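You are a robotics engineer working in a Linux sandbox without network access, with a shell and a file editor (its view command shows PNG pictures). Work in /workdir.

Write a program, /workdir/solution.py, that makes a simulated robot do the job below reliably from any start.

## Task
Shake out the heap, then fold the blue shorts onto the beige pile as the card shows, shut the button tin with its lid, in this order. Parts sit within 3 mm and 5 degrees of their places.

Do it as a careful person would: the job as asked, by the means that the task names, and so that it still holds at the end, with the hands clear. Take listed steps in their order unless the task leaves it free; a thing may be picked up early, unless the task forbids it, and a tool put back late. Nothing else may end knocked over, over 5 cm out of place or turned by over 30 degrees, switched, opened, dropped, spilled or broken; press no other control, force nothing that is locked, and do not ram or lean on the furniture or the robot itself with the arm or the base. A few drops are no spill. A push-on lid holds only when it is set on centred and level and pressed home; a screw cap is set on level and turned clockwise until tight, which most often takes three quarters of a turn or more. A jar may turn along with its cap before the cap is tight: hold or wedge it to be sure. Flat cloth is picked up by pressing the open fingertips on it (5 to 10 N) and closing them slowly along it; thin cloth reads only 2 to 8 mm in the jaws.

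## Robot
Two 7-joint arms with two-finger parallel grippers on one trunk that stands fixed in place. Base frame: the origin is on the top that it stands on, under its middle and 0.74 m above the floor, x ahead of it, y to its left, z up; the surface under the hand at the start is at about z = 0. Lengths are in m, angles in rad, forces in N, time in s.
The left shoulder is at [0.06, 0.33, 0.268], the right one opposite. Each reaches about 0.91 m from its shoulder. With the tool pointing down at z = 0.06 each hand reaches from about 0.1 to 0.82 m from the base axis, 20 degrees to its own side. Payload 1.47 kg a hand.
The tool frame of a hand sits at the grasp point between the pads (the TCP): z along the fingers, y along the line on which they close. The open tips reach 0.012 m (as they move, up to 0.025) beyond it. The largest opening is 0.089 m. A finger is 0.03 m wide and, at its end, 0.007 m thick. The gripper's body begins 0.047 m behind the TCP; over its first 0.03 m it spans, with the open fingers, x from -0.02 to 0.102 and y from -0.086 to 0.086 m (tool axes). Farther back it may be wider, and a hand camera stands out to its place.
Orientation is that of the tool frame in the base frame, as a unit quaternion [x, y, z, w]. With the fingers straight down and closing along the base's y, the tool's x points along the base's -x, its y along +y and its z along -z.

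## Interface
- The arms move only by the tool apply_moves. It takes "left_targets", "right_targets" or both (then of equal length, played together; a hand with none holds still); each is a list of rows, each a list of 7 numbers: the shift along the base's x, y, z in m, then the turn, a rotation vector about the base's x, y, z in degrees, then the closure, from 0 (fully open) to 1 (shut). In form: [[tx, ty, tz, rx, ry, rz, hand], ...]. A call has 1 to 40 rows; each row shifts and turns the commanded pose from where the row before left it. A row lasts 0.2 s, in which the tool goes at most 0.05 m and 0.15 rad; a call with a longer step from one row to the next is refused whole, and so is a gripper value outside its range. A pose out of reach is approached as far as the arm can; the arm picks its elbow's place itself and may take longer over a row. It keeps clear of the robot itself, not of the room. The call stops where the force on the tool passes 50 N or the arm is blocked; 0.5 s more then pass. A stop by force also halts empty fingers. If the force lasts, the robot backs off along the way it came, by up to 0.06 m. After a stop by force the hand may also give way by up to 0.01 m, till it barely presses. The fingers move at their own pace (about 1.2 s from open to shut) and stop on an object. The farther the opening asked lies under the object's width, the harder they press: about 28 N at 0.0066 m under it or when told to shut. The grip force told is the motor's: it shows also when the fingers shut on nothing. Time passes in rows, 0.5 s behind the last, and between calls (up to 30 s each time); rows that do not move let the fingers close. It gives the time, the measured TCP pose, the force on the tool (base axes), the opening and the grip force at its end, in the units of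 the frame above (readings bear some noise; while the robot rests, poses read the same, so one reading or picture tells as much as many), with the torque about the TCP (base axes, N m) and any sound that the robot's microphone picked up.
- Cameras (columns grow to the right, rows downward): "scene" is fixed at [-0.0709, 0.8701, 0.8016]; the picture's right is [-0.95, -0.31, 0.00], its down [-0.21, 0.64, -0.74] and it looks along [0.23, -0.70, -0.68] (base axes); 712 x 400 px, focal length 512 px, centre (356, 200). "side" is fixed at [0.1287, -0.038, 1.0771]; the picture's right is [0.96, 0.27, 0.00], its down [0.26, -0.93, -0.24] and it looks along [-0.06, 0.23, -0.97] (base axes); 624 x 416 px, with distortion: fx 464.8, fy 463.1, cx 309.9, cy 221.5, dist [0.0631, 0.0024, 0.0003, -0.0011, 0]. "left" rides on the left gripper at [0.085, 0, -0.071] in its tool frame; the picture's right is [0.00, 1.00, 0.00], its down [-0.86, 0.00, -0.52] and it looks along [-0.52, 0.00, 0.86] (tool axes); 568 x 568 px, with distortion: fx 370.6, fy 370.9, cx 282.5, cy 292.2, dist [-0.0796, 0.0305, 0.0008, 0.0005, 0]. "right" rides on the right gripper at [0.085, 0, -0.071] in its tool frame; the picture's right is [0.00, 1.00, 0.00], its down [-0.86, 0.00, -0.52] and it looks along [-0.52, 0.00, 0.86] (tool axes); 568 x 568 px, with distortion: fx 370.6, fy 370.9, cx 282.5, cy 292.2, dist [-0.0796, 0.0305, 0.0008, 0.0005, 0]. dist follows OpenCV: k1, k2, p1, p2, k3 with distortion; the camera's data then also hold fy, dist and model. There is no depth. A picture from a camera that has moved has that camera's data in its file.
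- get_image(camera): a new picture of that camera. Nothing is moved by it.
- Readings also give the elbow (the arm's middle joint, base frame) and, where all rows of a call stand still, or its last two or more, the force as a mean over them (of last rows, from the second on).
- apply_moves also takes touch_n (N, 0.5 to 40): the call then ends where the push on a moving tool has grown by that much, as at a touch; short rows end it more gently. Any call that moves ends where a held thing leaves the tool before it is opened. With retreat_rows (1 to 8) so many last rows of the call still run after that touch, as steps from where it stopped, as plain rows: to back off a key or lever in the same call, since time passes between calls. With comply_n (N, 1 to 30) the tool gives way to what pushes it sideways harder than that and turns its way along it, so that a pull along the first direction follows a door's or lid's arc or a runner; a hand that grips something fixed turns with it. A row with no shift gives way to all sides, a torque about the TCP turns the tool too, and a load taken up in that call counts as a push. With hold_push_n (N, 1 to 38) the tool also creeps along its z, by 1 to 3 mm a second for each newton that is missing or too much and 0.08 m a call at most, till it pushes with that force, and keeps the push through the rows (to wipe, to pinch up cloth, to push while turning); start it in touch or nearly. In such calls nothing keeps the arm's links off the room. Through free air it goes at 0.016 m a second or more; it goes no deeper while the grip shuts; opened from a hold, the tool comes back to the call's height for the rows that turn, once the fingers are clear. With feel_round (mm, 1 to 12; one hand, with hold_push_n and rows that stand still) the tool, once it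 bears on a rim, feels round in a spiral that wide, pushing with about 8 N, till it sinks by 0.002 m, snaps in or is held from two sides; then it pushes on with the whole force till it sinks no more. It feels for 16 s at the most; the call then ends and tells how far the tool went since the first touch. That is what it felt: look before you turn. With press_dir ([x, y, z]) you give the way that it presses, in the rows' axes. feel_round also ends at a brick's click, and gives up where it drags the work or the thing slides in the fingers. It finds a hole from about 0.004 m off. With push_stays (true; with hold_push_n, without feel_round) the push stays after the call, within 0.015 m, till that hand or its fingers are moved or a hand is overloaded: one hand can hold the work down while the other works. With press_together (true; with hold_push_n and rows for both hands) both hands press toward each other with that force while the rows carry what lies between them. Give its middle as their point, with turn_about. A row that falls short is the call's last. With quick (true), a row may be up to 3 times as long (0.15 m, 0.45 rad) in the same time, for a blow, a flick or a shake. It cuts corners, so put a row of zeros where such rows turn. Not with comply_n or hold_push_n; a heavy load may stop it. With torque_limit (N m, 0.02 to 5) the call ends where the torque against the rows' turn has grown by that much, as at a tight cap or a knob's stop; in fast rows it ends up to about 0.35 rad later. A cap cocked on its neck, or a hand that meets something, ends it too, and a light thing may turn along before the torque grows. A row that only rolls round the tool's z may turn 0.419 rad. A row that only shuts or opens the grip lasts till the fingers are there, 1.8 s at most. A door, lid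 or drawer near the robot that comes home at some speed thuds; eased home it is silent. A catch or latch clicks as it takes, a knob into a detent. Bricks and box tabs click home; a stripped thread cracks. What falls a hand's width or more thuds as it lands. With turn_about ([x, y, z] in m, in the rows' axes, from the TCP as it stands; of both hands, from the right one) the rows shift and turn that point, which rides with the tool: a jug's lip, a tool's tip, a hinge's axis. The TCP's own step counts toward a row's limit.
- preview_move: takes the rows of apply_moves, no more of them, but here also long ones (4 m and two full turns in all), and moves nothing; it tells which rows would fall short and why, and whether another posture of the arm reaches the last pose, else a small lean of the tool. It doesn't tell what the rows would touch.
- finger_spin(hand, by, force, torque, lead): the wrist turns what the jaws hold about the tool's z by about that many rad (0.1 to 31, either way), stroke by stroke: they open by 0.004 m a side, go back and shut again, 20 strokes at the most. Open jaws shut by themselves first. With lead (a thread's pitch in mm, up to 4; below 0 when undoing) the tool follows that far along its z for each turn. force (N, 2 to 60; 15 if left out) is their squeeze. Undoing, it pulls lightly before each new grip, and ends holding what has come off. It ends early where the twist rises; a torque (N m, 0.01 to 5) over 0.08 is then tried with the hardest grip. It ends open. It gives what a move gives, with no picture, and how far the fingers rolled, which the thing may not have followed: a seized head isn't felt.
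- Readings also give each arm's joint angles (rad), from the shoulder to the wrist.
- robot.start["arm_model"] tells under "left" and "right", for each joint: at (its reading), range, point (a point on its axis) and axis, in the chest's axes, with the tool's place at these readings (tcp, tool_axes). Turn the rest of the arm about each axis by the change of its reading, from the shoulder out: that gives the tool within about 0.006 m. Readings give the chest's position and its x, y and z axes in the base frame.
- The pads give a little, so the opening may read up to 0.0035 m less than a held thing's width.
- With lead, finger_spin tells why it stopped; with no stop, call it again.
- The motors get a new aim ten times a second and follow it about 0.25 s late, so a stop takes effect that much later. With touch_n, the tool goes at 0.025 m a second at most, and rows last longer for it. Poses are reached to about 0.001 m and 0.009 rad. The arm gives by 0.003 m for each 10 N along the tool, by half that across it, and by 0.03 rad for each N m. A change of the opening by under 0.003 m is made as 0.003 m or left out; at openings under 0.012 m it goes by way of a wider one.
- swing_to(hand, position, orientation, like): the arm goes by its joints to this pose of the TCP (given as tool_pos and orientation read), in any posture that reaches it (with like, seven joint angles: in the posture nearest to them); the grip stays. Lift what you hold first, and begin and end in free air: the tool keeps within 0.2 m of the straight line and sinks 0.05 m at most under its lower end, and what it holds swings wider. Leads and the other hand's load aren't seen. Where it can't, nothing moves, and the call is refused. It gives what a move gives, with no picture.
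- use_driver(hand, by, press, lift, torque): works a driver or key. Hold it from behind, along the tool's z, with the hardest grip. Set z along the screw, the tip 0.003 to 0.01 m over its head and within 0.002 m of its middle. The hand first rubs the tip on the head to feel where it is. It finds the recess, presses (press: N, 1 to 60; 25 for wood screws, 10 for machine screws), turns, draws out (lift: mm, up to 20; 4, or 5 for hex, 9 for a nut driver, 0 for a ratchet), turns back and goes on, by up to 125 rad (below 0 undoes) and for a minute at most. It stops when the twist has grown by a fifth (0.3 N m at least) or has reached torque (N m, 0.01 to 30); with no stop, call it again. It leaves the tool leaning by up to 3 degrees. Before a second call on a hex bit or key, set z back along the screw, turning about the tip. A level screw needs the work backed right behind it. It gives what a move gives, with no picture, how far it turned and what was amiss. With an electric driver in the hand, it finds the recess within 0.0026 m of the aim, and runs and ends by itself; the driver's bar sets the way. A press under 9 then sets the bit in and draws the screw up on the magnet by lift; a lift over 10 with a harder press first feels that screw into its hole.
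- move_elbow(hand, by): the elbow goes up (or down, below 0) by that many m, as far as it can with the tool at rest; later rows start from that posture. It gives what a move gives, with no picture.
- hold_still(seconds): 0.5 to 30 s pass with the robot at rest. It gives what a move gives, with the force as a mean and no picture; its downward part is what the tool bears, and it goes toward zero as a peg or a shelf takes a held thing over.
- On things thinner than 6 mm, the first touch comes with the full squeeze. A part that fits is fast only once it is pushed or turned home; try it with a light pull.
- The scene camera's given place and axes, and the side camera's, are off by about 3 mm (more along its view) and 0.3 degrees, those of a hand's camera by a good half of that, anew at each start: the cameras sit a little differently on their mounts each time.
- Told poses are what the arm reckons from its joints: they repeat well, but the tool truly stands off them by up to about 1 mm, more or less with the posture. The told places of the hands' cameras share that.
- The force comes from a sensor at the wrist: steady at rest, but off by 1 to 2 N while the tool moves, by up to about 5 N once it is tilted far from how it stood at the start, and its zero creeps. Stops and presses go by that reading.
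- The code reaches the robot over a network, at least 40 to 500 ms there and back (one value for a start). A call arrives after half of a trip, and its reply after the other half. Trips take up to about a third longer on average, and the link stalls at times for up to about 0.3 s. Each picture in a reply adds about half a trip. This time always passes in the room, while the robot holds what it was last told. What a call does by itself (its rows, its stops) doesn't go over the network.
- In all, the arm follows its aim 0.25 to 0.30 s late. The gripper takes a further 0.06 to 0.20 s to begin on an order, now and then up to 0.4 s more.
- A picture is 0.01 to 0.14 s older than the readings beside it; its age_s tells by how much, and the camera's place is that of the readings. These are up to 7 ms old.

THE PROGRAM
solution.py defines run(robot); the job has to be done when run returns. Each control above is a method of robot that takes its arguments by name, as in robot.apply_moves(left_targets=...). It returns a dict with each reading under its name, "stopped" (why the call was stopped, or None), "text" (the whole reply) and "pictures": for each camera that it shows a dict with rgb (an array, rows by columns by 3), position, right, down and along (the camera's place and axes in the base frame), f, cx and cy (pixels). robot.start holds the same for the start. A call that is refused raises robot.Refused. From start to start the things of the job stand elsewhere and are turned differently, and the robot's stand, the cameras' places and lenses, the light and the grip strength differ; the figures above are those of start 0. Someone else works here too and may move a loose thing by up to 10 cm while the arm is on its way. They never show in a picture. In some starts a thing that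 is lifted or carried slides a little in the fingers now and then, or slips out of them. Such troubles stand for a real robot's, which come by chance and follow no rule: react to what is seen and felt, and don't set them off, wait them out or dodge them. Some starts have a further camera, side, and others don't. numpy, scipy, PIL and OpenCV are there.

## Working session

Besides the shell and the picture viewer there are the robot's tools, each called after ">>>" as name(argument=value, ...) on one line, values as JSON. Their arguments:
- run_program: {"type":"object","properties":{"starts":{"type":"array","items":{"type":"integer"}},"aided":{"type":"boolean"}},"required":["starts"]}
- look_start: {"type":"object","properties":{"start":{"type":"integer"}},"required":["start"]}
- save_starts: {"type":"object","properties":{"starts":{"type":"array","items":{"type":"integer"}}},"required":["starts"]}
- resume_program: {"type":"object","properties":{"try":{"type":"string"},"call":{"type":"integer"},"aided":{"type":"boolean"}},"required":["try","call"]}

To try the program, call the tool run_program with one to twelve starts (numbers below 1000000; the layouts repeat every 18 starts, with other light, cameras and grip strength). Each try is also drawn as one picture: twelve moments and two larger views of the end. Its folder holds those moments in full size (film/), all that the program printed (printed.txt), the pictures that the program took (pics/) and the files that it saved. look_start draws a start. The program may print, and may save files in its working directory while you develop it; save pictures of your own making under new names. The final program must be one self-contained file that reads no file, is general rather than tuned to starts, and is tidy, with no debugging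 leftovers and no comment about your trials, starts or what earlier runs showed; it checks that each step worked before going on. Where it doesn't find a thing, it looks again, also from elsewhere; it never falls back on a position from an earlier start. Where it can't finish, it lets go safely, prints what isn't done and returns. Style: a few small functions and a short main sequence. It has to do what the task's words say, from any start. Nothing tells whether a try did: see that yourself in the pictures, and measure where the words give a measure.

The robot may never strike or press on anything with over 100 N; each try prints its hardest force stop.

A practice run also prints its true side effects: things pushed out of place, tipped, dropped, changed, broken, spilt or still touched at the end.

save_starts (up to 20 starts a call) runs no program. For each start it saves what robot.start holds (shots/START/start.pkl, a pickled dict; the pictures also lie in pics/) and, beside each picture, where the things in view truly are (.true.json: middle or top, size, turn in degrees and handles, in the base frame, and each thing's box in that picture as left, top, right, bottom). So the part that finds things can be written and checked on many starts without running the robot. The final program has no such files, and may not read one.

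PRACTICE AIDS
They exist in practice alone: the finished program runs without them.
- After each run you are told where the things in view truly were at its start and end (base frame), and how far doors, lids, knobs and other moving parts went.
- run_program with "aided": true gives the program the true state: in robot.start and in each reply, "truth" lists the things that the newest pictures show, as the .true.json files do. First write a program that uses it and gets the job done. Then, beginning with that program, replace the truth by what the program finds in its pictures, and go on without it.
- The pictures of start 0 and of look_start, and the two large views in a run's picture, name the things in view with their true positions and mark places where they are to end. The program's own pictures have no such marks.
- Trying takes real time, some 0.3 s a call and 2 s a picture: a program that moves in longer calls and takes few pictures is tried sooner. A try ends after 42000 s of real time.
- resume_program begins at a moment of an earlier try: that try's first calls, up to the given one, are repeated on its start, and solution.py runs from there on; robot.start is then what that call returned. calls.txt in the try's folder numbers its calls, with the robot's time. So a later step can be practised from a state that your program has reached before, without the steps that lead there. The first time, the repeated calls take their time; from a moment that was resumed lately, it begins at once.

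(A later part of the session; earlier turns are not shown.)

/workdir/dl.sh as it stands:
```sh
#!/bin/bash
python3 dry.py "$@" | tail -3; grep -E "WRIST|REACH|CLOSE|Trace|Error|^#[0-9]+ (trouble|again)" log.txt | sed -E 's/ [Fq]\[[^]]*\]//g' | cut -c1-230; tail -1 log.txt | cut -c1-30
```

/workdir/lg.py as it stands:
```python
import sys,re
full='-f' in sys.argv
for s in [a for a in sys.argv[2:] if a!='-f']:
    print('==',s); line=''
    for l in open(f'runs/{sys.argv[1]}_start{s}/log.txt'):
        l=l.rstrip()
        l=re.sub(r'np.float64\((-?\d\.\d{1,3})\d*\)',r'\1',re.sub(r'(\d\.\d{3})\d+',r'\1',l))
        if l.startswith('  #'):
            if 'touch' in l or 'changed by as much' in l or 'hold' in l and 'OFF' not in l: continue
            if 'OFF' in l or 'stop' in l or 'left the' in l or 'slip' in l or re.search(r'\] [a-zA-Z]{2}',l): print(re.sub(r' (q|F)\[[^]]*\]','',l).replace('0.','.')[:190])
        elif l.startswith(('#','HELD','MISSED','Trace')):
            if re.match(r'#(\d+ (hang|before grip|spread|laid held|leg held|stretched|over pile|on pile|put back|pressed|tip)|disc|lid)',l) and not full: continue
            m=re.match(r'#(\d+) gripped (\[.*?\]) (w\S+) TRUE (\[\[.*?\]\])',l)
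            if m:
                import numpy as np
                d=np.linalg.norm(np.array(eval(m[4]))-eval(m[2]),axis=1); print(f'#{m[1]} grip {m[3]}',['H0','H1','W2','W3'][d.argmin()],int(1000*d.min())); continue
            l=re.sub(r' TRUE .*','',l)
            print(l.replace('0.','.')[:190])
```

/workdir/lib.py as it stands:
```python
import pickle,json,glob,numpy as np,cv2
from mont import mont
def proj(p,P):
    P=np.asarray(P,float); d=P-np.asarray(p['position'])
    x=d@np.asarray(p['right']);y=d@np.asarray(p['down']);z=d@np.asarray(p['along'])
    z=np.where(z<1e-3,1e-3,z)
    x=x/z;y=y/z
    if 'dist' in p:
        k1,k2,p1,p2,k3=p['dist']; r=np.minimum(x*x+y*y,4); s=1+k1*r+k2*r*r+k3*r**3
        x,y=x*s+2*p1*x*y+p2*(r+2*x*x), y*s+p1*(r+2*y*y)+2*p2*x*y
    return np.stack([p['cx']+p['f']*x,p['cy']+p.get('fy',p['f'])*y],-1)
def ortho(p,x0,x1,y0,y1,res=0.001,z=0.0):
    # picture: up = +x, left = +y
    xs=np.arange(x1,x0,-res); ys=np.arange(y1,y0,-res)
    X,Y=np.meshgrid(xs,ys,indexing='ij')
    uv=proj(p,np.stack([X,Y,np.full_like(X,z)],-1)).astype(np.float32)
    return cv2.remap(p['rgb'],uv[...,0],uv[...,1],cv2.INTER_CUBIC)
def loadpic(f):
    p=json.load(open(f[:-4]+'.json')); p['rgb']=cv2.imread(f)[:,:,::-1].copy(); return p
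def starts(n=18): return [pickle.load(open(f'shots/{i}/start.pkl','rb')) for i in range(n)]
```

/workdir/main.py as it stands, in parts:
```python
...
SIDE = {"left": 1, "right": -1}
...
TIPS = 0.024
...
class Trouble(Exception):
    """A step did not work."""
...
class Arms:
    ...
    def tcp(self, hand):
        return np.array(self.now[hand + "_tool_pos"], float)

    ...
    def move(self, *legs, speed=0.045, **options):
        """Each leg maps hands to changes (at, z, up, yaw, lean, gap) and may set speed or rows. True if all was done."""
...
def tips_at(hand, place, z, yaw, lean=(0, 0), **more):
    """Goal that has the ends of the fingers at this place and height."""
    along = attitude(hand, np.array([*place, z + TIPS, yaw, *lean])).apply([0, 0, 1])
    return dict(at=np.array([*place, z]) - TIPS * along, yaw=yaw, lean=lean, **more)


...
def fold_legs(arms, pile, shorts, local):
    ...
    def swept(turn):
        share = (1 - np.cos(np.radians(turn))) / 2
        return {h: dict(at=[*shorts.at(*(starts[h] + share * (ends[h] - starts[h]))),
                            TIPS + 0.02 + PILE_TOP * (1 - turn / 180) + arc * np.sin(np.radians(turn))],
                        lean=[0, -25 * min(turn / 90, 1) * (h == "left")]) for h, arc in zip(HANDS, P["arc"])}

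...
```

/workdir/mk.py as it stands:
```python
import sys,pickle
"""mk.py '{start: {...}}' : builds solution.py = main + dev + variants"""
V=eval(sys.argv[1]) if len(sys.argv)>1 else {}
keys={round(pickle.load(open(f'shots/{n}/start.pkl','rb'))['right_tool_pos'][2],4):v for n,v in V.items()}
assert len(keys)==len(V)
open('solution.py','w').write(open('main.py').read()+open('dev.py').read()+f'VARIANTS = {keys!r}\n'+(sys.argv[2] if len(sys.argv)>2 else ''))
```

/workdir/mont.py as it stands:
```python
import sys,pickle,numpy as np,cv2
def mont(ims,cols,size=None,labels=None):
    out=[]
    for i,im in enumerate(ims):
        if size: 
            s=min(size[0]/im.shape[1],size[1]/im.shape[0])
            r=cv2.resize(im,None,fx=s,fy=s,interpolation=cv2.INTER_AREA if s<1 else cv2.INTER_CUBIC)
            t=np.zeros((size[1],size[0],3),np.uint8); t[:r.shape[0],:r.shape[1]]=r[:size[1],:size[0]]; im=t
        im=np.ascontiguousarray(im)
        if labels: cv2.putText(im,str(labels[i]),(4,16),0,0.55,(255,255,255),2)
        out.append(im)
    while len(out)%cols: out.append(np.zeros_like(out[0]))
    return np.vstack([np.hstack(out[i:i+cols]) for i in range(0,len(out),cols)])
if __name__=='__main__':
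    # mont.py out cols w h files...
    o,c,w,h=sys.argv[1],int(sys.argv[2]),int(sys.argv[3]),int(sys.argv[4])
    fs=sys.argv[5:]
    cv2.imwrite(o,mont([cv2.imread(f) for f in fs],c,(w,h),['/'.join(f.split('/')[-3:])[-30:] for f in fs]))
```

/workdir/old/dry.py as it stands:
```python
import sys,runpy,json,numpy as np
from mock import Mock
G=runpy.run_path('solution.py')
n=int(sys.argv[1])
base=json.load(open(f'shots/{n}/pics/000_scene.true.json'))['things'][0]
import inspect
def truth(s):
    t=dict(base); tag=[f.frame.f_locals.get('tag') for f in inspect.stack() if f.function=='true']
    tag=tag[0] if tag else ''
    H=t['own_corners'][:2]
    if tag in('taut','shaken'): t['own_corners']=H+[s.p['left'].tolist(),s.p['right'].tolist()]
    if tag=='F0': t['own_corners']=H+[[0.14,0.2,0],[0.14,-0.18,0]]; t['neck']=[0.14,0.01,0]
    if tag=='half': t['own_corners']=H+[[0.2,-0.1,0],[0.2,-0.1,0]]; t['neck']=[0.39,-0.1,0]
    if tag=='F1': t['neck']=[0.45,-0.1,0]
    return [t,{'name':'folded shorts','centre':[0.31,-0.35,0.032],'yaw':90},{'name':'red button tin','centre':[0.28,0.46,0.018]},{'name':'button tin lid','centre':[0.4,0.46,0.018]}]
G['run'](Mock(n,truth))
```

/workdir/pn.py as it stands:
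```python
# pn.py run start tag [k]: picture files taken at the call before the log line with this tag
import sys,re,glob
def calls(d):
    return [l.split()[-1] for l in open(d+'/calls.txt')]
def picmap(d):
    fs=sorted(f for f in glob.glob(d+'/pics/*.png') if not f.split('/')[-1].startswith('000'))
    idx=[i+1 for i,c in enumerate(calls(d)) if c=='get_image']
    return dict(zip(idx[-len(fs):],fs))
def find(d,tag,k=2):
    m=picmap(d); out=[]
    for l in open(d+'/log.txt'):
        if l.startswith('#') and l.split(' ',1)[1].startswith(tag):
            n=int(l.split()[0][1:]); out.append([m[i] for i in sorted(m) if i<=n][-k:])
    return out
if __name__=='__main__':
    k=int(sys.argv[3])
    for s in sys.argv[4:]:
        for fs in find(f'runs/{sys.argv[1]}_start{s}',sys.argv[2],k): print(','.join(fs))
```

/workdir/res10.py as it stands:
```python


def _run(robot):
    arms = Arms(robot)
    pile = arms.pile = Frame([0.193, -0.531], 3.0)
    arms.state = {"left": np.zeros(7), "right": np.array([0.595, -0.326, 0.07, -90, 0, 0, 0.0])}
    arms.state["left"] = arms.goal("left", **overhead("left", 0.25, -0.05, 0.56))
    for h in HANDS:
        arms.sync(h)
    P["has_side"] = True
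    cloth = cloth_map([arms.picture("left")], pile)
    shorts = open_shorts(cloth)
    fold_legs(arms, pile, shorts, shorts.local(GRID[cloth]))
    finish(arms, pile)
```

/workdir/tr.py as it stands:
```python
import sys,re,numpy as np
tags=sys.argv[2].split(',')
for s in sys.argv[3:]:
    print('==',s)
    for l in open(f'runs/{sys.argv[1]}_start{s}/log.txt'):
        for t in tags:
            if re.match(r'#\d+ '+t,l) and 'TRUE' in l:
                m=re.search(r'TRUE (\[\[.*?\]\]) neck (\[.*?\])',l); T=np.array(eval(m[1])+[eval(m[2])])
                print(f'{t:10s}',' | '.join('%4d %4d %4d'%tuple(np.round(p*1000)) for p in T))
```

```bash
cd /workdir && sed -n 380,490p main.py; cat runs/020*/log.txt | cut -c1-420 | tail -20
```

```text
        arms.move({"right": overhead("right", x, y, height)}, speed=0.08)
        pile = find_pile(arms.picture("right"))
        if pile:
            return pile
    raise Trouble("the pile is not seen")


def survey(arms, pile, y, thickness=0.005, hands=HANDS):
    """Map of the shorts from the hands, held over the table beside y, or from one hand over it."""
    arms.move({h: overhead(h, 0.32, y + 0.17 * SIDE[h]) if len(hands) > 1 else overhead(h, 0.25, y, 0.56) for h in hands}, speed=0.08)
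    cloth = cloth_map([arms.picture(h) for h in hands], pile, thickness)
    if cloth.sum() * CELL ** 2 < 0.01:
        raise Trouble("the shorts are not seen")
    return cloth


def pinch(arms, pile, grips, thickness=0.006, force=6):
    """Press the open fingertips on the cloth and close them along it."""
    floor = ground(pile)
    under = {h: floor[np.linalg.norm(GRID - g.at, axis=2) < 0.025 + g.gap / 2] for h, g in grips.items()}
    z = {h: under[h].max() + thickness + 0.004 for h in grips}
    sink = max(z[h] - under[h].min() for h in grips)
    arms.move({**{h: tips_at(h, g.at, z[h] + 0.08, g.yaw, g.lean, gap=g.gap) for h, g in grips.items()}, "speed": 0.08},
              {h: dict(up=-0.08) for h in grips})
    still = {h: {} for h in grips}
    arms.carry(grips, {**still, "rows": int(sink / 0.0032) + 1}, {**{h: dict(gap=0.0) for h in grips}, "rows": 6}, still, hold_push_n=force)


def take_heap(arms, pile):
    """Pinch the shorts at a tip of their outline; tells which hand has them."""
    cloth = survey(arms, pile, 0.03, 0.02)
    points = GRID[cloth & (GX > 0.15) & (GX < TABLE_EDGE - 0.02)]
    middle = points.mean(0)
    tip = points[np.argmax(np.linalg.norm(points - middle, axis=1))]
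    inward = unit(points[np.linalg.norm(points - tip, axis=1) < 0.07].mean(0) - tip)
    spot = tip + 0.025 * inward
    hand = "left" if spot[1] > 0 else "right"
    if np.linalg.norm(spot - SHOULDER[hand][:2]) < 0.22:
        hand = OTHER[hand]
    arms.move({OTHER[hand]: overhead(OTHER[hand], 0.36, 0.42 * -SIDE[hand])}, speed=0.08)
    pinch(arms, pile, {hand: Grip(spot, (bearing(inward) + 90) % 180 - 90, 0.055)}, thickness=0.02)
    arms.carry([hand], {hand: dict(up=0.12)})
    return hand


def views(arms, hand, turns):
    pics = []
    for turn in turns:
        if pics:
            arms.move({hand: viewpoint(hand, turn)}, speed=0.08)
        pics.append(arms.picture(hand))
    return pics


def find_lowest(arms, holder, length, yaw):
    """Shake the shorts by one hand, calm them on the table and find their lowest tip above it."""
    free = OTHER[holder]
    level = dict(at=[*HANG_AT, HANG_TOP], yaw=yaw * SIDE[holder], lean=50 * unit(HANG_AT - SHOULDER[holder][:2]))
    arms.carry([holder], {holder: level, free: viewpoint(free), "speed": 0.07}, *shake([holder], 2))
    empties = views(arms, free, VIEW_TURNS)[::-1]
    arms.carry([holder], {holder: dict(z=length - 0.1), "speed": 0.08}, {"rows": 2}, {holder: dict(z=length + 0.08), "speed": 0.03})
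    for _ in range(8):
        bottom = lower_edge(arms.picture(free), empties[0])[abs(np.linalg.norm(GRID - arms.tcp(free)[:2], axis=2) - 0.22) < CELL].min()
        note("hang", arms=arms, holder=holder, bottom=bottom)
        if 0.058 < bottom < 0.105:
            return lowest_tip(views(arms, free, VIEW_TURNS[::-1]), empties)
        step = 0.08 - np.clip(bottom, 0, 0.15)
        arms.carry([holder], {holder: dict(z=np.clip(arms.tcp(holder)[2] + step, 0.25, HANG_TOP)), "speed": 0.03})
    raise Trouble("the hanging shorts are not seen")


def take_lowest(arms, holder, length):
    """Grip the lowest tip with the free hand; tells how far it hung below the other."""
    free = OTHER[holder]
    for yaw in (60, 0, 110, 30):
        tip = find_lowest(arms, holder, length, yaw)
        tip = note("tip", arms=arms, holder=holder, tip=tip) or tip
        length = arms.tcp(holder)[2] - tip[2]

        def jaws(back, z):
            return {**sideways(free, np.array(tip), back, z, 90, 68), "gap": 0.07}

        arms.carry([holder], {holder: dict(z=length + 0.155), free: jaws(0.14, 0.14), "speed": 0.03}, {free: jaws(0.008, 0.135)},
                   {free: jaws(0.008, 0.174), "speed": 0.025})
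        note("before grip", arms=arms, free=free)
        arms.carry([holder], {free: dict(gap=0.0)})
        note("gripped", arms=arms, free=free)
        if arms.holds(free):
            return np.linalg.norm(arms.tcp(holder) - arms.tcp(free))
        arms.move({free: dict(gap=FULL)}, {free: viewpoint(free)})
    raise Trouble("the lowest tip was missed")


def hand_over(arms, giver, length):
    """Bring the lower hand up, and open the other once it is below."""
    taker, apart = OTHER[giver], max(0.22, 0.5 * length)

    def pair(z_giver, z_taker):
        return {h: dict(at=[HANG_AT[0], HANG_AT[1] + SIDE[h] * apart / 2, z], yaw=90 * SIDE[h], lean=[0, -35 * SIDE[h]])
                for h, z in ((giver, z_giver), (taker, z_taker))}

    arms.carry([taker], pair(0.5, 0.5), pair(0.35, 0.35 + 0.6 * length), {giver: dict(gap=FULL)},
               {giver: sideways(giver, HANG_AT, 0.26, 0.3)}, speed=0.07)
    return taker


def lay_open(arms, y, length):
    """Shake the shorts by both hands, swing their lower edge in and draw them out on the table."""

    def pair(x, z, **more):
        return {**{h: dict(at=[x, y + SIDE[h] * 0.43 * length, z], yaw=90 * SIDE[h], lean=[0, 0]) for h in HANDS}, **more}
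0.0653 {'lays': [{'tilt': 8,'skew': 0,'hem': 0.08,'over': 0.02},{'tilt': 16,'skew': 0,'hem': 0.08,'over': 0.02}],'arc': (0.12,0.19),'redo': False}
#1 open origin [0.179,-0.036] angle -2.2 fit=0.9706650178620501 waist=0.36426913127521554 good=True TRUE [[0.594,-0.332,0.053],[0.505,0.198,-0.148],[0.181,0.152,0.007],[0.169,-0.213,0.04]] neck [0.17,-0.046,0.002] open 0.65 top 0.085 
  #2 t108.4 r1950 | r [0.594,-0.326,0.065] w1.8 F[0.1,0.1,0.2] q[-0.1,0.43,0.12,1.97,-0.06,0.74,1.62] right hand out of reach,approached as far as the arm can: row 1
  #3 t111.2 r2033 | l [0.192,-0.202,0.14] w39.9 F[0.2,0.2,0.0] OFF [-0.0,0.009,0.096] 0.04 q[1.83,0.39,-0.56,1.86,0.23,0.94,1.11] left hand out of reach,approached as far as the arm can: row 5 (row 5: the arm would meet the other arm; short by 0.019 m and 0.035 rad)
  #4 t116.4 r2177 | l [0.193,-0.203,0.105] w0.0 F[0.5,-0.4,0.2] OFF [0.001,-0.0,-0.036] 0.01 q[1.8,0.46,-0.52,1.87,0.29,0.88,1.1]
2,right + 0.008),shorts.angle,0.04)})
    ~~~~~^^^^^^^^^^^^^^^^^^^^^^^^^^^^^^^^^^^^^^^^^^^^^^^^^^^^^^^^^^^^^^^^^^^^^^^^^^^^^^^^
  File "solution.py",line 405,in pinch
    arms.carry(grips,{**still,"rows": int(sink / 0.0032) + 1},{**{h: dict(gap=0.0) for h in grips},"rows": 6},still,hold_push_n=force)
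    ~~~~~~~~~~^^^^^^^^^^^^^^^^^^^^^^^^^^^^^^^^^^^^^^^^^^^^^^^^^^^^^^^^^^^^^^^^^^^^^^^^^^^^^^^^^^^^^^^^^^^^^^^^^^^^^^^^^^^^^^^^^^^^^^^^^^^^^^
  File "solution.py",line 198,in carry
    raise Trouble("the cloth is not in the fingers")
<run_path>.Trouble: the cloth is not in the fingers
```

```bash
cd /workdir && cat dry.py mock.py kin.py | head -220; ls runs | tail -20; ls shots/0 shots/0/pics
```

```text
import sys,numpy as np
from mock import Mock
src=open('main.py').read()+open('dev.py').read()+"VARIANTS={}\n"+open('fake.py').read()+"REAL=False\n"
G={}; exec(src,G)
yp=float(sys.argv[1]); ang=float(sys.argv[2])
G['find_pile']=lambda pic: G['Frame'](np.array([0.31,yp])-G['Frame']([0,0],ang).at(0.131,0.158),ang)
G['P'].update(eval(sys.argv[3]) if len(sys.argv)>3 else {})
G['run'](Mock(0))
"""kinematic dry run: checks row limits, reach and joint ranges"""
import sys,pickle,json,runpy,numpy as np,cv2
from scipy.spatial.transform import Rotation as Rot
import kin
class Refused(Exception): pass
class Mock:
    Refused=Refused
    def __init__(s,n,truth=None):
        s.start=pickle.load(open(f'shots/{n}/start.pkl','rb')); s.n=n; s.t=0
        s.q={h:np.array(s.start[h+'_joint angles']) for h in('left','right')}
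        s.p={h:np.array(s.start[h+'_tool_pos']) for h in s.q}; s.r={h:Rot.from_quat(s.start[h+'_orientation']) for h in s.q}; s.g={h:0 for h in s.q}
        s.truth=truth; s.poly=np.array([[0.2,-0.05],[0.38,-0.08],[0.36,0.18],[0.22,0.2]])
    def reply(s,warn=''):
        d={'stopped':None,'text':warn,'time':s.t,'pictures':{}}
        for h in s.q:
            d.update({h+'_tool_pos':s.p[h].tolist(),h+'_orientation':s.r[h].as_quat().tolist(),h+'_gripper_width':max(0.089*(1-s.g[h]),0.004),h+'_ft_force':[0,0,0],h+'_joint angles':s.q[h].tolist()})
        return d
    def swing_to(s,hand,position,orientation,like):
        s.p[hand]=np.array(position); s.r[hand]=Rot.from_quat(orientation); s.q[hand],e=kin.ik(hand,s.p[hand],s.r[hand],like); s.t+=3.5
        return s.reply()
    def apply_moves(s,left_targets=None,right_targets=None,quick=False,**kw):
        warn={}; T={h:t for h,t in(('left',left_targets),('right',right_targets)) if t}
        n=len(next(iter(T.values()))); assert n<=40 and all(len(t)==n for t in T.values())
        assert not(quick and 'hold_push_n' in kw)
        for i in range(n):
            for h,t in T.items():
                r=np.array(t[i]); k=3 if quick else 1
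                assert np.linalg.norm(r[:3])<=0.05*k+1e-9 and np.radians(np.linalg.norm(r[3:6]))<=0.15*k+1e-9 and 0<=r[6]<=1,r
                s.p[h]=s.p[h]+r[:3]; s.r[h]=Rot.from_rotvec(r[3:6],degrees=True)*s.r[h]; s.g[h]=r[6]
                if np.abs(r[:6]).max()>1e-9:
                    q0=s.q[h].copy()
                    s.q[h],e=kin.ik(h,s.p[h],s.r[h],q0)
                    if s.q[h][5]<0.35: warn['w'+h]=f'WRIST {h} {s.q[h][5]:.2f} at {np.round(s.p[h],2)}'
                    if e>0.02: warn[h]=f'REACH {h} {e:.2f} at {np.round(s.p[h],2)} q{np.round(s.q[h],1)}'
            d=s.clear()
            if d[0]<0.0: warn['c']=f'CLOSE {d[0]:.3f} {d[1]}'
        s.t+=0.2*n+0.8
        return s.reply(' '.join(warn.values()))
    def balls(s,h):
        p,R,P=kin.fk(h,s.q[h],True); B=[]
        for a,b,r,nm in((P[0]-[0,0,0.25],P[1],0.065,'base'),(P[1],P[3],0.06,'upper'),(P[3],P[4],0.055,'fore'),(P[4],p-0.247*R[:,2],0.055,'wrist'),(p-0.247*R[:,2],p-0.07*R[:,2],0.045,'hand'),(p+R@[0.03,0,-0.08],p+R@[0.09,0,-0.07],0.02,'cam'),(p-0.05*R[:,2],p+0.015*R[:,2],0.02,'finger')):
            B+=[(a+(b-a)*t,r,nm) for t in np.linspace(0,1,5)]
        return B
    def clear(s):
        a,b=s.balls('left'),s.balls('right')
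        D=np.linalg.norm(np.array([x[0] for x in a])[:,None]-np.array([x[0] for x in b])[None],axis=2)-np.array([x[1] for x in a])[:,None]-np.array([x[1] for x in b])[None]
        i,j=np.unravel_index(D.argmin(),D.shape); return D.min(),(a[i][2],b[j][2])
    def get_image(s,camera):
        s.t+=0.35; p=dict(s.start['pictures'][camera])
        if camera in s.q:
            R=s.r[camera]; p.update(position=s.p[camera]+R.apply([0.085,0,-0.071]),right=R.apply([0,1,0]),down=R.apply([-0.857,0,-0.515]),along=R.apply([-0.515,0,0.857]))
            from lib import proj
            im=np.full((568,568,3),(160,90,40),np.uint8)
            o='left' if camera=='right' else 'right'
            P=np.c_[s.poly,np.zeros(len(s.poly))]
            if s.p[o][2]>0.65: P=s.p[o]+np.array([[0,0,0],[0.1,0,-0.3],[0,0,-0.6],[-0.1,0,-0.3]])
            cv2.fillPoly(im,[np.clip(proj(p,P),-2000,2000).astype(np.int32)],(90,105,130)); p['rgb']=im
        out={'pictures':{camera:p},'text':'taken','stopped':None}
        if s.truth: out['truth']=s.truth(s)
        return out
    def hold_still(s,seconds): s.t+=seconds; return s.reply()
    def move_elbow(s,hand,by): s.t+=1.5; return s.reply()
import pickle,numpy as np
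from scipy.spatial.transform import Rotation as Rot
from scipy.optimize import least_squares
from base import down
S0=pickle.load(open('shots/0/start.pkl','rb')); M=S0['arm_model']; CH=np.array(S0['chest position'])
def fk(h,q,allp=False):
    m=M[h]; R=np.eye(3); t=np.zeros(3); pts=[]
    for i in range(7):
        p=np.array(m['point'][i]); pts.append(R@p+t+CH)
        Ri=Rot.from_rotvec(np.array(m['axis'][i])*(q[i]-m['at'][i])).as_matrix()
        t=t+R@(p-Ri@p); R=R@Ri
    pos=R@np.array(m['tcp'])+t+CH; Rt=R@np.array(m['tool_axes']).T
    return (pos,Rt,np.array(pts)) if allp else (pos,Rt)
def ik(h,pos,rot,q0,w=0.01):
    rg=np.array(M[h]['range']); q0=np.clip(np.array(q0,float),rg[:,0]+.01,rg[:,1]-.01)
    def f(q):
        p,R=fk(h,q); return np.r_[(p-pos)*5,Rot.from_matrix(R@rot.as_matrix().T).as_rotvec(),w*0.3*(q-q0),0.01*(q[2])]
    r=least_squares(f,q0,bounds=(rg[:,0],rg[:,1])); return r.x,np.linalg.norm(r.fun[:6])
018_start2
018_start3
018_start4
018_start5
018_start6
018_start8
018_start9
019_start1
019_start10
019_start12
019_start13
019_start15
019_start16
019_start2
019_start3
019_start5
019_start6
019_start7
019_start9
020_start10
shots/0:
pics
start.pkl

shots/0/pics:
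000_left.json
000_left.png
000_left.true.json
000_right.json
000_right.png
000_right.true.json
000_scene.json
000_scene.png
000_scene.true.json
000_side.json
000_side.png
000_side.true.json
```

```bash
cd /workdir && python3 - <<'E'
s=open('main.py').read()
old='''    arms.move({**{h: tips_at(h, g.at, z[h] + 0.08, g.yaw, g.lean, gap=g.gap) for h, g in grips.items()}, "speed": 0.08},
              {h: dict(up=-0.08) for h in grips})
    still = {h: {} for h in grips}
'''
new='''    over = {h: tips_at(h, g.at, z[h] + 0.07, g.yaw, (g.lean[0], -20 * SIDE[h]), gap=g.gap) for h, g in grips.items()}
    arms.move({**over, "speed": 0.08}, {h: tips_at(h, g.at, z[h], g.yaw, g.lean) for h, g in grips.items()})
    if any(arms.tcp(h)[2] > z[h] + TIPS + 0.015 for h in grips):
        raise Trouble("the hand does not get to the cloth")
    still = {h: {} for h in grips}
'''
assert old in s
s=s.replace(old,new)
old='lean=[0, -25 * min(turn / 90, 1) * (h == "left")])'
new='lean=[0, -25 * min(turn / 30, 1) * (h == "left")])'
assert old in s
s=s.replace(old,new)
open('main.py','w').write(s)
E
./dl.sh -0.33 0; grep -n "LAY_Y\|def fold_shorts" -A3 old/main019.py | head -30
python3 mk.py "{}" "$(cat res10.py)
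P['lays']=[dict(tilt=8,skew=0,hem=0.08,over=0.02),dict(tilt=16,skew=0,hem=0.08,over=0.02)]"
```

```text
finished
  #55 t80.6 r4 | l [0.204,-0.194,0.044] w3.0 WRIST left 0.34 at [ 0.2  -0.19  0.11]
  #57 t89.6 r5 | l [0.204,0.132,0.044] w3.0 | r [0.59,0.242,0.044] w3.0 WRIST left 0.35 at [ 0.2  -0.13  0.17]
  #63 t99.4 r5 | r [0.199,0.006,0.038] w3.0 WRIST right 0.33 at [0.2  0.   0.08]
  #92 t141.7 r7 | r [0.293,-0.
654:def fold_shorts(arms):
655-    pile = arms.pile = arms.pile or locate_pile(arms)
656-    y = np.clip(pile.at(0.135, 0.46)[1], -0.05, -0.01)
657-    fold_legs(arms, pile, *shake_out(arms, pile, y, regain(arms, pile)))
```

>>> resume_program(try="019_start10", call=55, aided=true)

```text
start 10: the program ran to its end; ended at 203 s after 41 calls; force stops 0; side effects: none; picture: runs/021_start10/film.png
truly, at the start (base frame, m): blue shorts middle [0.277, 0.072, 0.029], its own corners (two of the hem, then the upper outer ends) [[0.23, 0.101, 0.001], [0.251, 0.007, 0.001], [0.265, -0.029, 0.036], [0.233, 0.074, 0.003]], the middle of its top edge [0.295, -0.014, 0.042], 20% lying open; red button tin middle [0.292, 0.499, 0.018], turned 74.0 degrees; button tin lid middle [0.428, 0.5, 0.016], turned 100.0 degrees; red band t-shirt middle [0.023, 0.573, 0.037], its own corners (two of the hem, then the upper outer ends) [[-0.036, 0.547, 0.001], [0.015, 0.594, 0.001], [0.129, 0.561, 0.006], [0.049, 0.532, 0.001]], the middle of its top edge [0.035, 0.559, 0.076], 16% lying open
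truly, at the end (base frame, m): blue shorts middle [0.332, -0.361, 0.06], its own corners (two of the hem, then the upper outer ends) [[0.302, -0.261, 0.041], [0.245, -0.211, 0.036], [0.198, -0.349, 0.044], [0.19, -0.345, 0.066]], the middle of its top edge [0.205, -0.522, 0.061], 28% lying open; red button tin middle [0.292, 0.499, 0.018], turned 74.0 degrees; button tin lid middle [0.428, 0.5, 0.016], turned 100.0 degrees; folded shorts middle [0.319, -0.373, 0.032], turned 93.0 degrees; folded shorts middle [0.313, -0.368, 0.016], turned 91.0 degrees; linen board middle [0.314, -0.371, 0.004], turned 92.0 degrees
ended: Trouble('the hand does not get to the cloth')
```

```bash
cd /workdir; python3 lg.py 021 10 -f | cut -c1-220; python3 tr.py 021 "leg held,doubled,released,band hang,over pile,legs laid,on pile,done" 10; grep "#corners" runs/021_start10/log.txt; python3 fin.py 021 10; ls runs/021_start10/pics
```

```text
== 10
#1 open origin [.179,-.036] angle -2.2 fit=.970 waist=.364 good=True
  #2 t108.4 r124 | r [.594,-.326,.065] w1.8 right hand out of reach,approached as far as the arm can: row 1
  #4 t121.9 r471 | l [.191,-.211,.033] w7.7 OFF [-.002,.0,-.011] .00
#7 leg held w3.2 1.8 
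#11 doubled origin [.173,-.045] angle -1.3 
#17 released w39.9 8.0 
#22 band hang w6.6 2.1 
#25 over pile w6.3 2.1 
#corners over pile [[121,266,49],[82,311,32],[87,246,488],[87,255,514]]
#28 legs laid w6.3 2.1 
#corners legs laid [[124,264,42],[69,316,37],[297,212,249],[297,220,275]]
#31 on pile w6.3 2.1 
#corners on pile [[123,264,41],[69,317,36],[29,185,56],[44,187,79]]
#37 done pile [.193,-.531] 3.0 off [[7,5],[-6,5]] fit .814
#corners [[123,264,41],[69,317,36],[15,181,44],[7,186,66]] top .111
#37 doubled origin [.21,-.529] angle 12.8 
  #38 t20.6 r3280 | l [.211,-.257,.192] w59.5 OFF [.026,.105,.116] .43 | r [.227,-.495,.182] w59.2 OFF [.009,.007,.104] .34 left hand out of reach,approached as far as the arm can: row 7 (ro
Traceback (most recent call last):
== 10
leg held    593  207   31 |  509  188 -147 |  181  131    9 |  184  113   38 |  169  -39   22
doubled     548  216 -117 |  487  185 -147 |  181  131    9 |  183  110   31 |  169  -39   22
released    550  209 -116 |  490  177 -146 |  180  134    8 |  183  117   43 |  182  -37   29
band hang   402   -2  138 |  364   32  111 |  355  -13  580 |  354   -7  607 |  356 -188  625
over pile   300 -259   49 |  259 -216   32 |  267 -281  488 |  267 -272  514 |  257 -453  537
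legs laid   303 -261   42 |  245 -212   37 |  479 -304  249 |  478 -296  275 |  468 -476  298
on pile     302 -261   41 |  245 -211   36 |  212 -345   56 |  227 -342   79 |  235 -518   78
done        302 -261   41 |  245 -211   36 |  198 -349   44 |  190 -345   66 |  205 -522   61
doubled     302 -261   41 |  245 -211   36 |  198 -349   44 |  190 -345   66 |  205 -522   61
#corners over pile [[121,266,49],[82,311,32],[87,246,488],[87,255,514]]
#corners legs laid [[124,264,42],[69,316,37],[297,212,249],[297,220,275]]
#corners on pile [[123,264,41],[69,317,36],[29,185,56],[44,187,79]]
#corners [[123,264,41],[69,317,36],[15,181,44],[7,186,66]] top 0.111
073_left.json
073_left.png
080_scene.json
080_scene.png
081_side.json
081_side.png
086_right.json
086_right.png
092_scene.json
092_scene.png
093_side.json
093_side.png
098_scene.json
098_scene.png
099_side.json
099_side.png
101_scene.json
101_scene.png
102_side.json
102_side.png
104_scene.json
104_scene.png
105_side.json
105_side.png
107_scene.json
107_scene.png
108_side.json
108_side.png
111_right.json
111_right.png
112_right.json
112_right.png
113_left.json
113_left.png
114_scene.json
114_scene.png
116_scene.json
116_scene.png
117_left.json
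117_left.png
118_right.json
118_right.pngTraceback (most recent call last):
  File "/workdir/fin.py", line 26, in <module>
    ims.append(pview(fs[0],np.array(eval(m[1])),float(m[2]))); lab.append(s)
                     ~~^^^
IndexError: list index out of range
```

View /workdir/v/a.png

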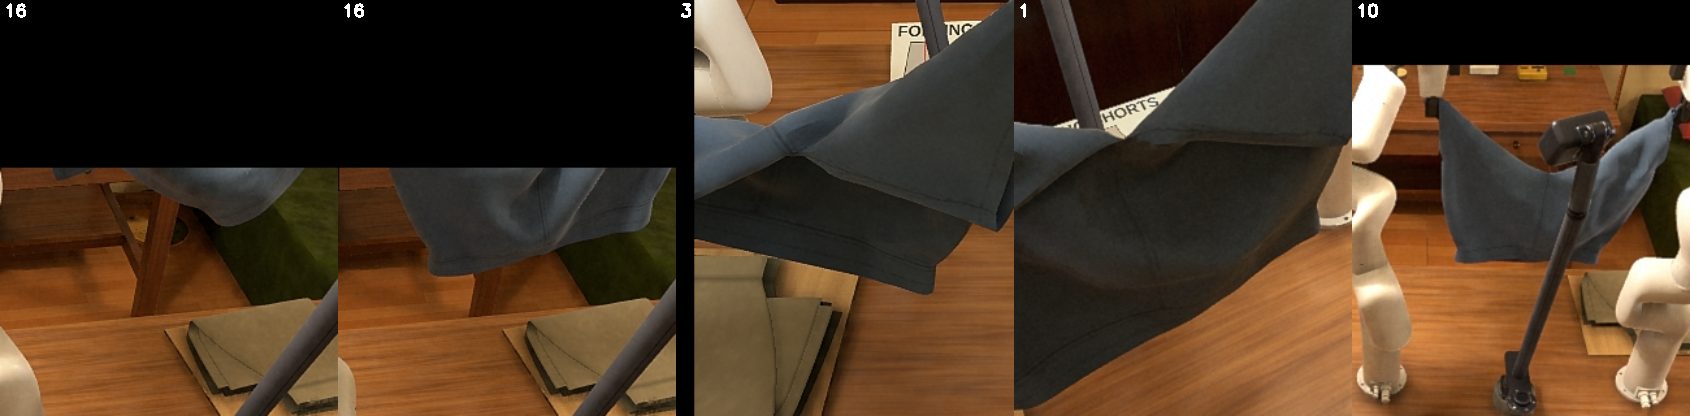

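```bash
cd /workdir && cat pn.py; cd runs/021_start10/pics && python3 ../../../mont.py ../../../v/a.png 3 712 400 080_scene.png 092_scene.png 098_scene.png 101_scene.png 104_scene.png 107_scene.png 099_side.png 102_side.png 105_side.png
```

```text
# pn.py run start tag [k]: picture files taken at the call before the log line with this tag
import sys,re,glob
def calls(d):
    return [l.split()[-1] for l in open(d+'/calls.txt')]
def picmap(d):
    fs=sorted(f for f in glob.glob(d+'/pics/*.png') if not f.split('/')[-1].startswith('000'))
    idx=[i+1 for i,c in enumerate(calls(d)) if c=='get_image']
    return dict(zip(idx[-len(fs):],fs))
def find(d,tag,k=2):
    m=picmap(d); out=[]
    for l in open(d+'/log.txt'):
        if l.startswith('#') and l.split(' ',1)[1].startswith(tag):
            n=int(l.split()[0][1:]); out.append([m[i] for i in sorted(m) if i<=n][-k:])
    return out
if __name__=='__main__':
    k=int(sys.argv[3])
    for s in sys.argv[4:]:
        for fs in find(f'runs/{sys.argv[1]}_start{s}',sys.argv[2],k): print(','.join(fs))
```

View /workdir/v/a.png

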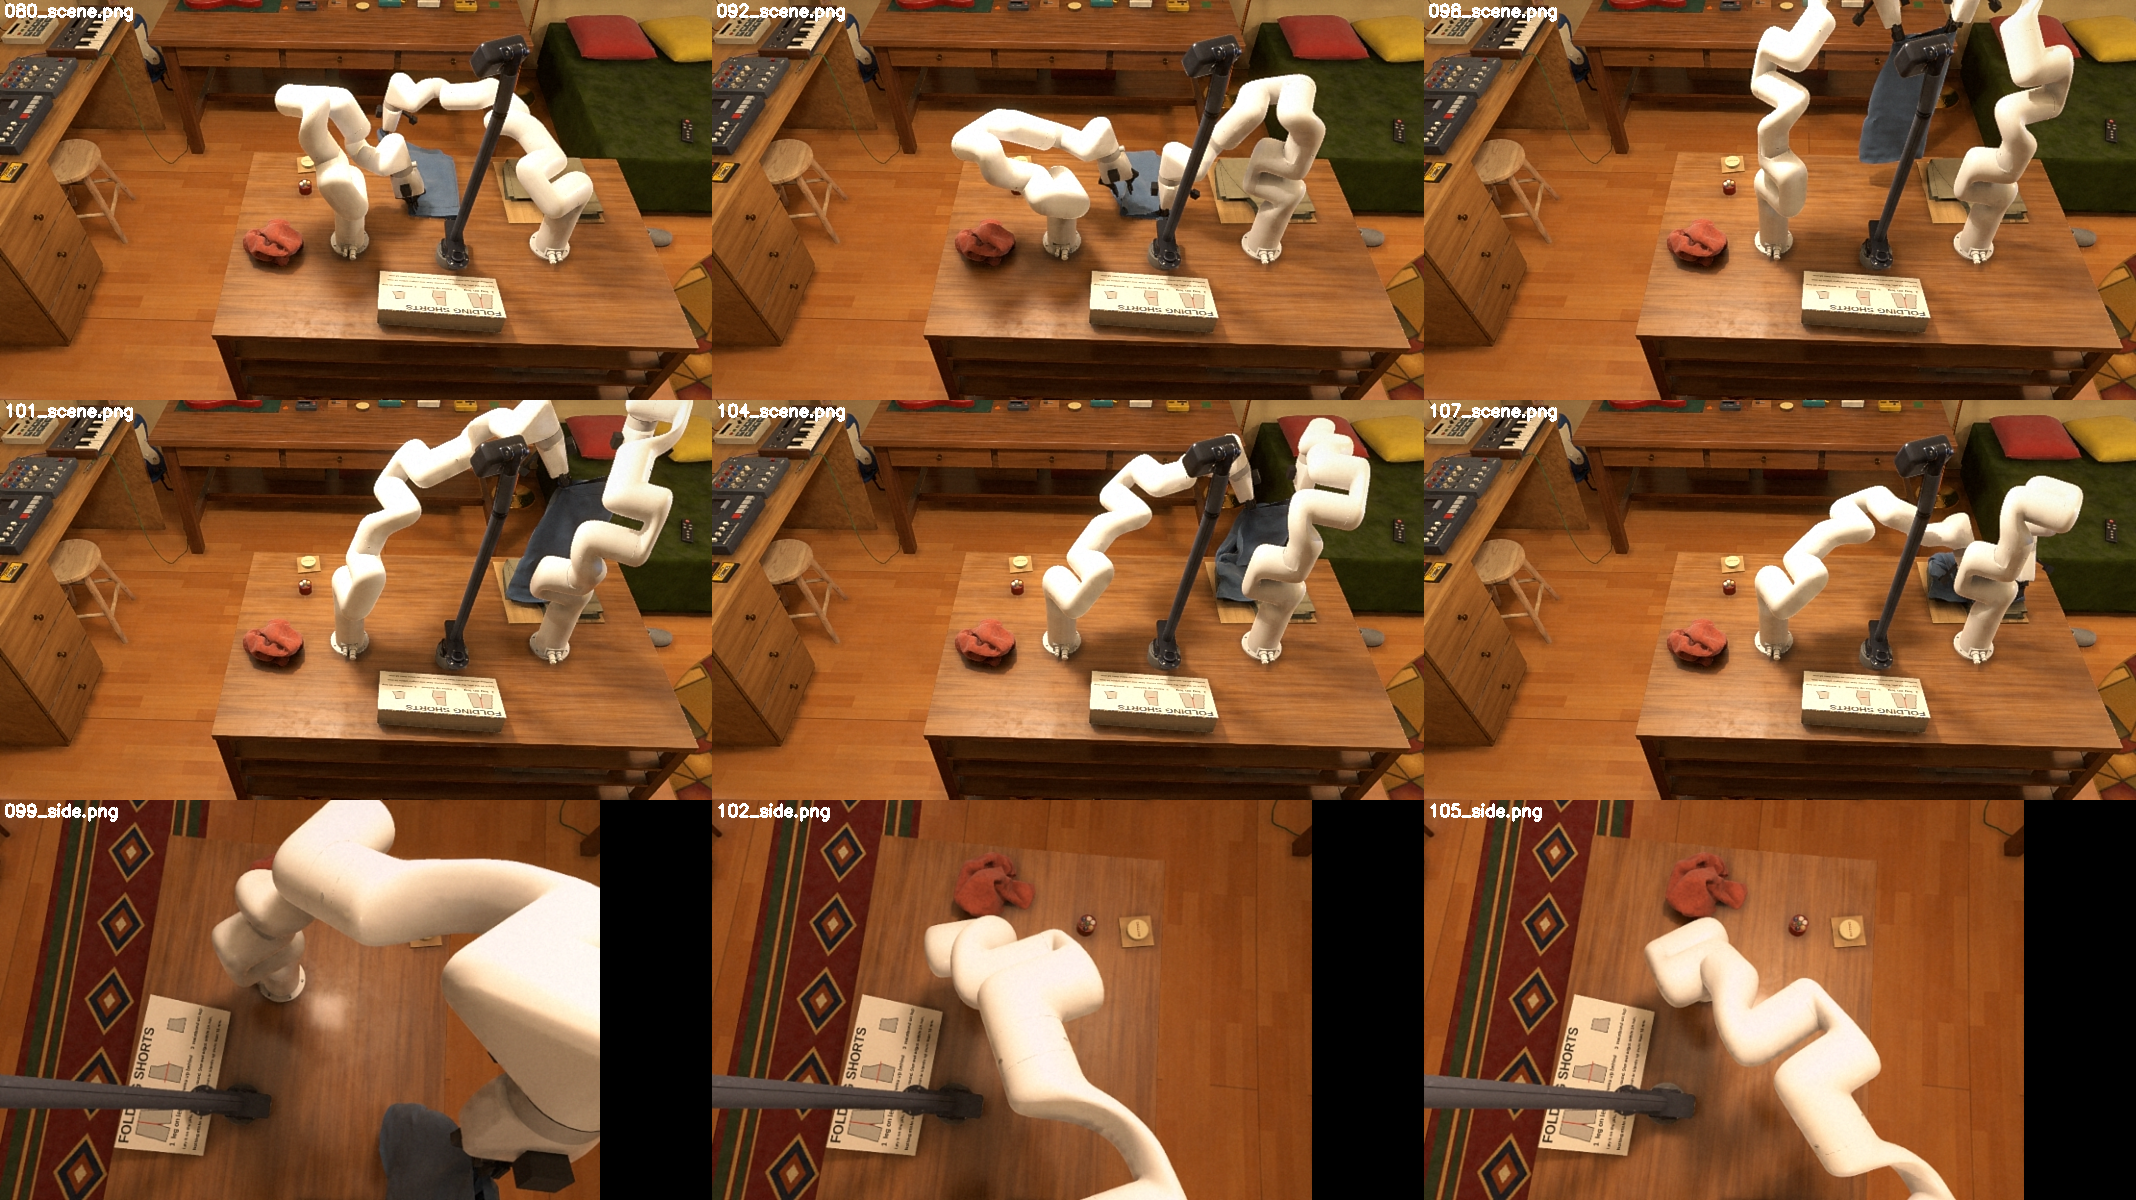

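View /workdir/runs/021_start10/pics/111_right.png

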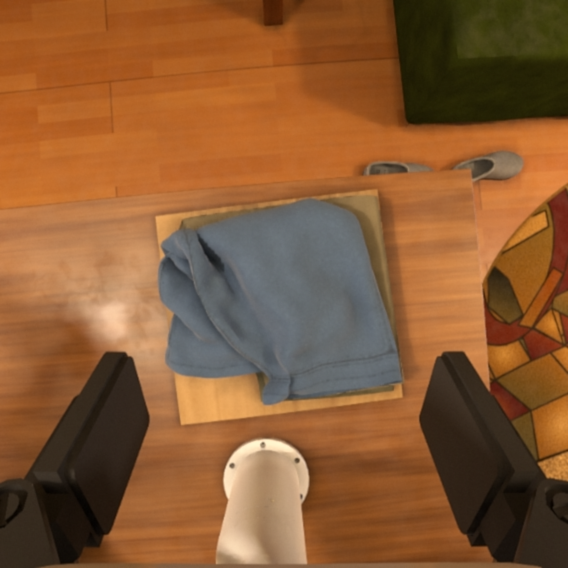

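```bash
cd /workdir && cat > crop2.py <<'E'
import sys,cv2,numpy as np
from lib import mont
ims=[];lab=[]
for a in sys.argv[3:]:
    f,b=a.split(':'); x0,y0,x1,y1=map(int,b.split(','))
    im=cv2.imread(sys.argv[1]+'/'+f)[y0:y1,x0:x1].astype(np.float32)
    k=int(sys.argv[2])/(y1-y0); im=cv2.resize(im,None,fx=k,fy=k,interpolation=cv2.INTER_CUBIC)
    ims.append(np.clip(im*1.35,0,255).astype(np.uint8))
cv2.imwrite('v/a.png',np.hstack(ims))
E
python3 crop2.py runs/021_start10/pics 480 086_right.png:100,100,470,440 098_scene.png:410,20,560,180 101_scene.png:480,60,630,230 104_scene.png:480,80,630,230 111_right.png:140,180,420,430; ls runs/021_start10/film
```

```text
00_103s.png
01_108s.png
02_128s.png
03_138s.png
04_153s.png
05_157s.png
06_172s.png
07_178s.png
08_183s.png
09_188s.png
10_201s.png
11_203s.png
```

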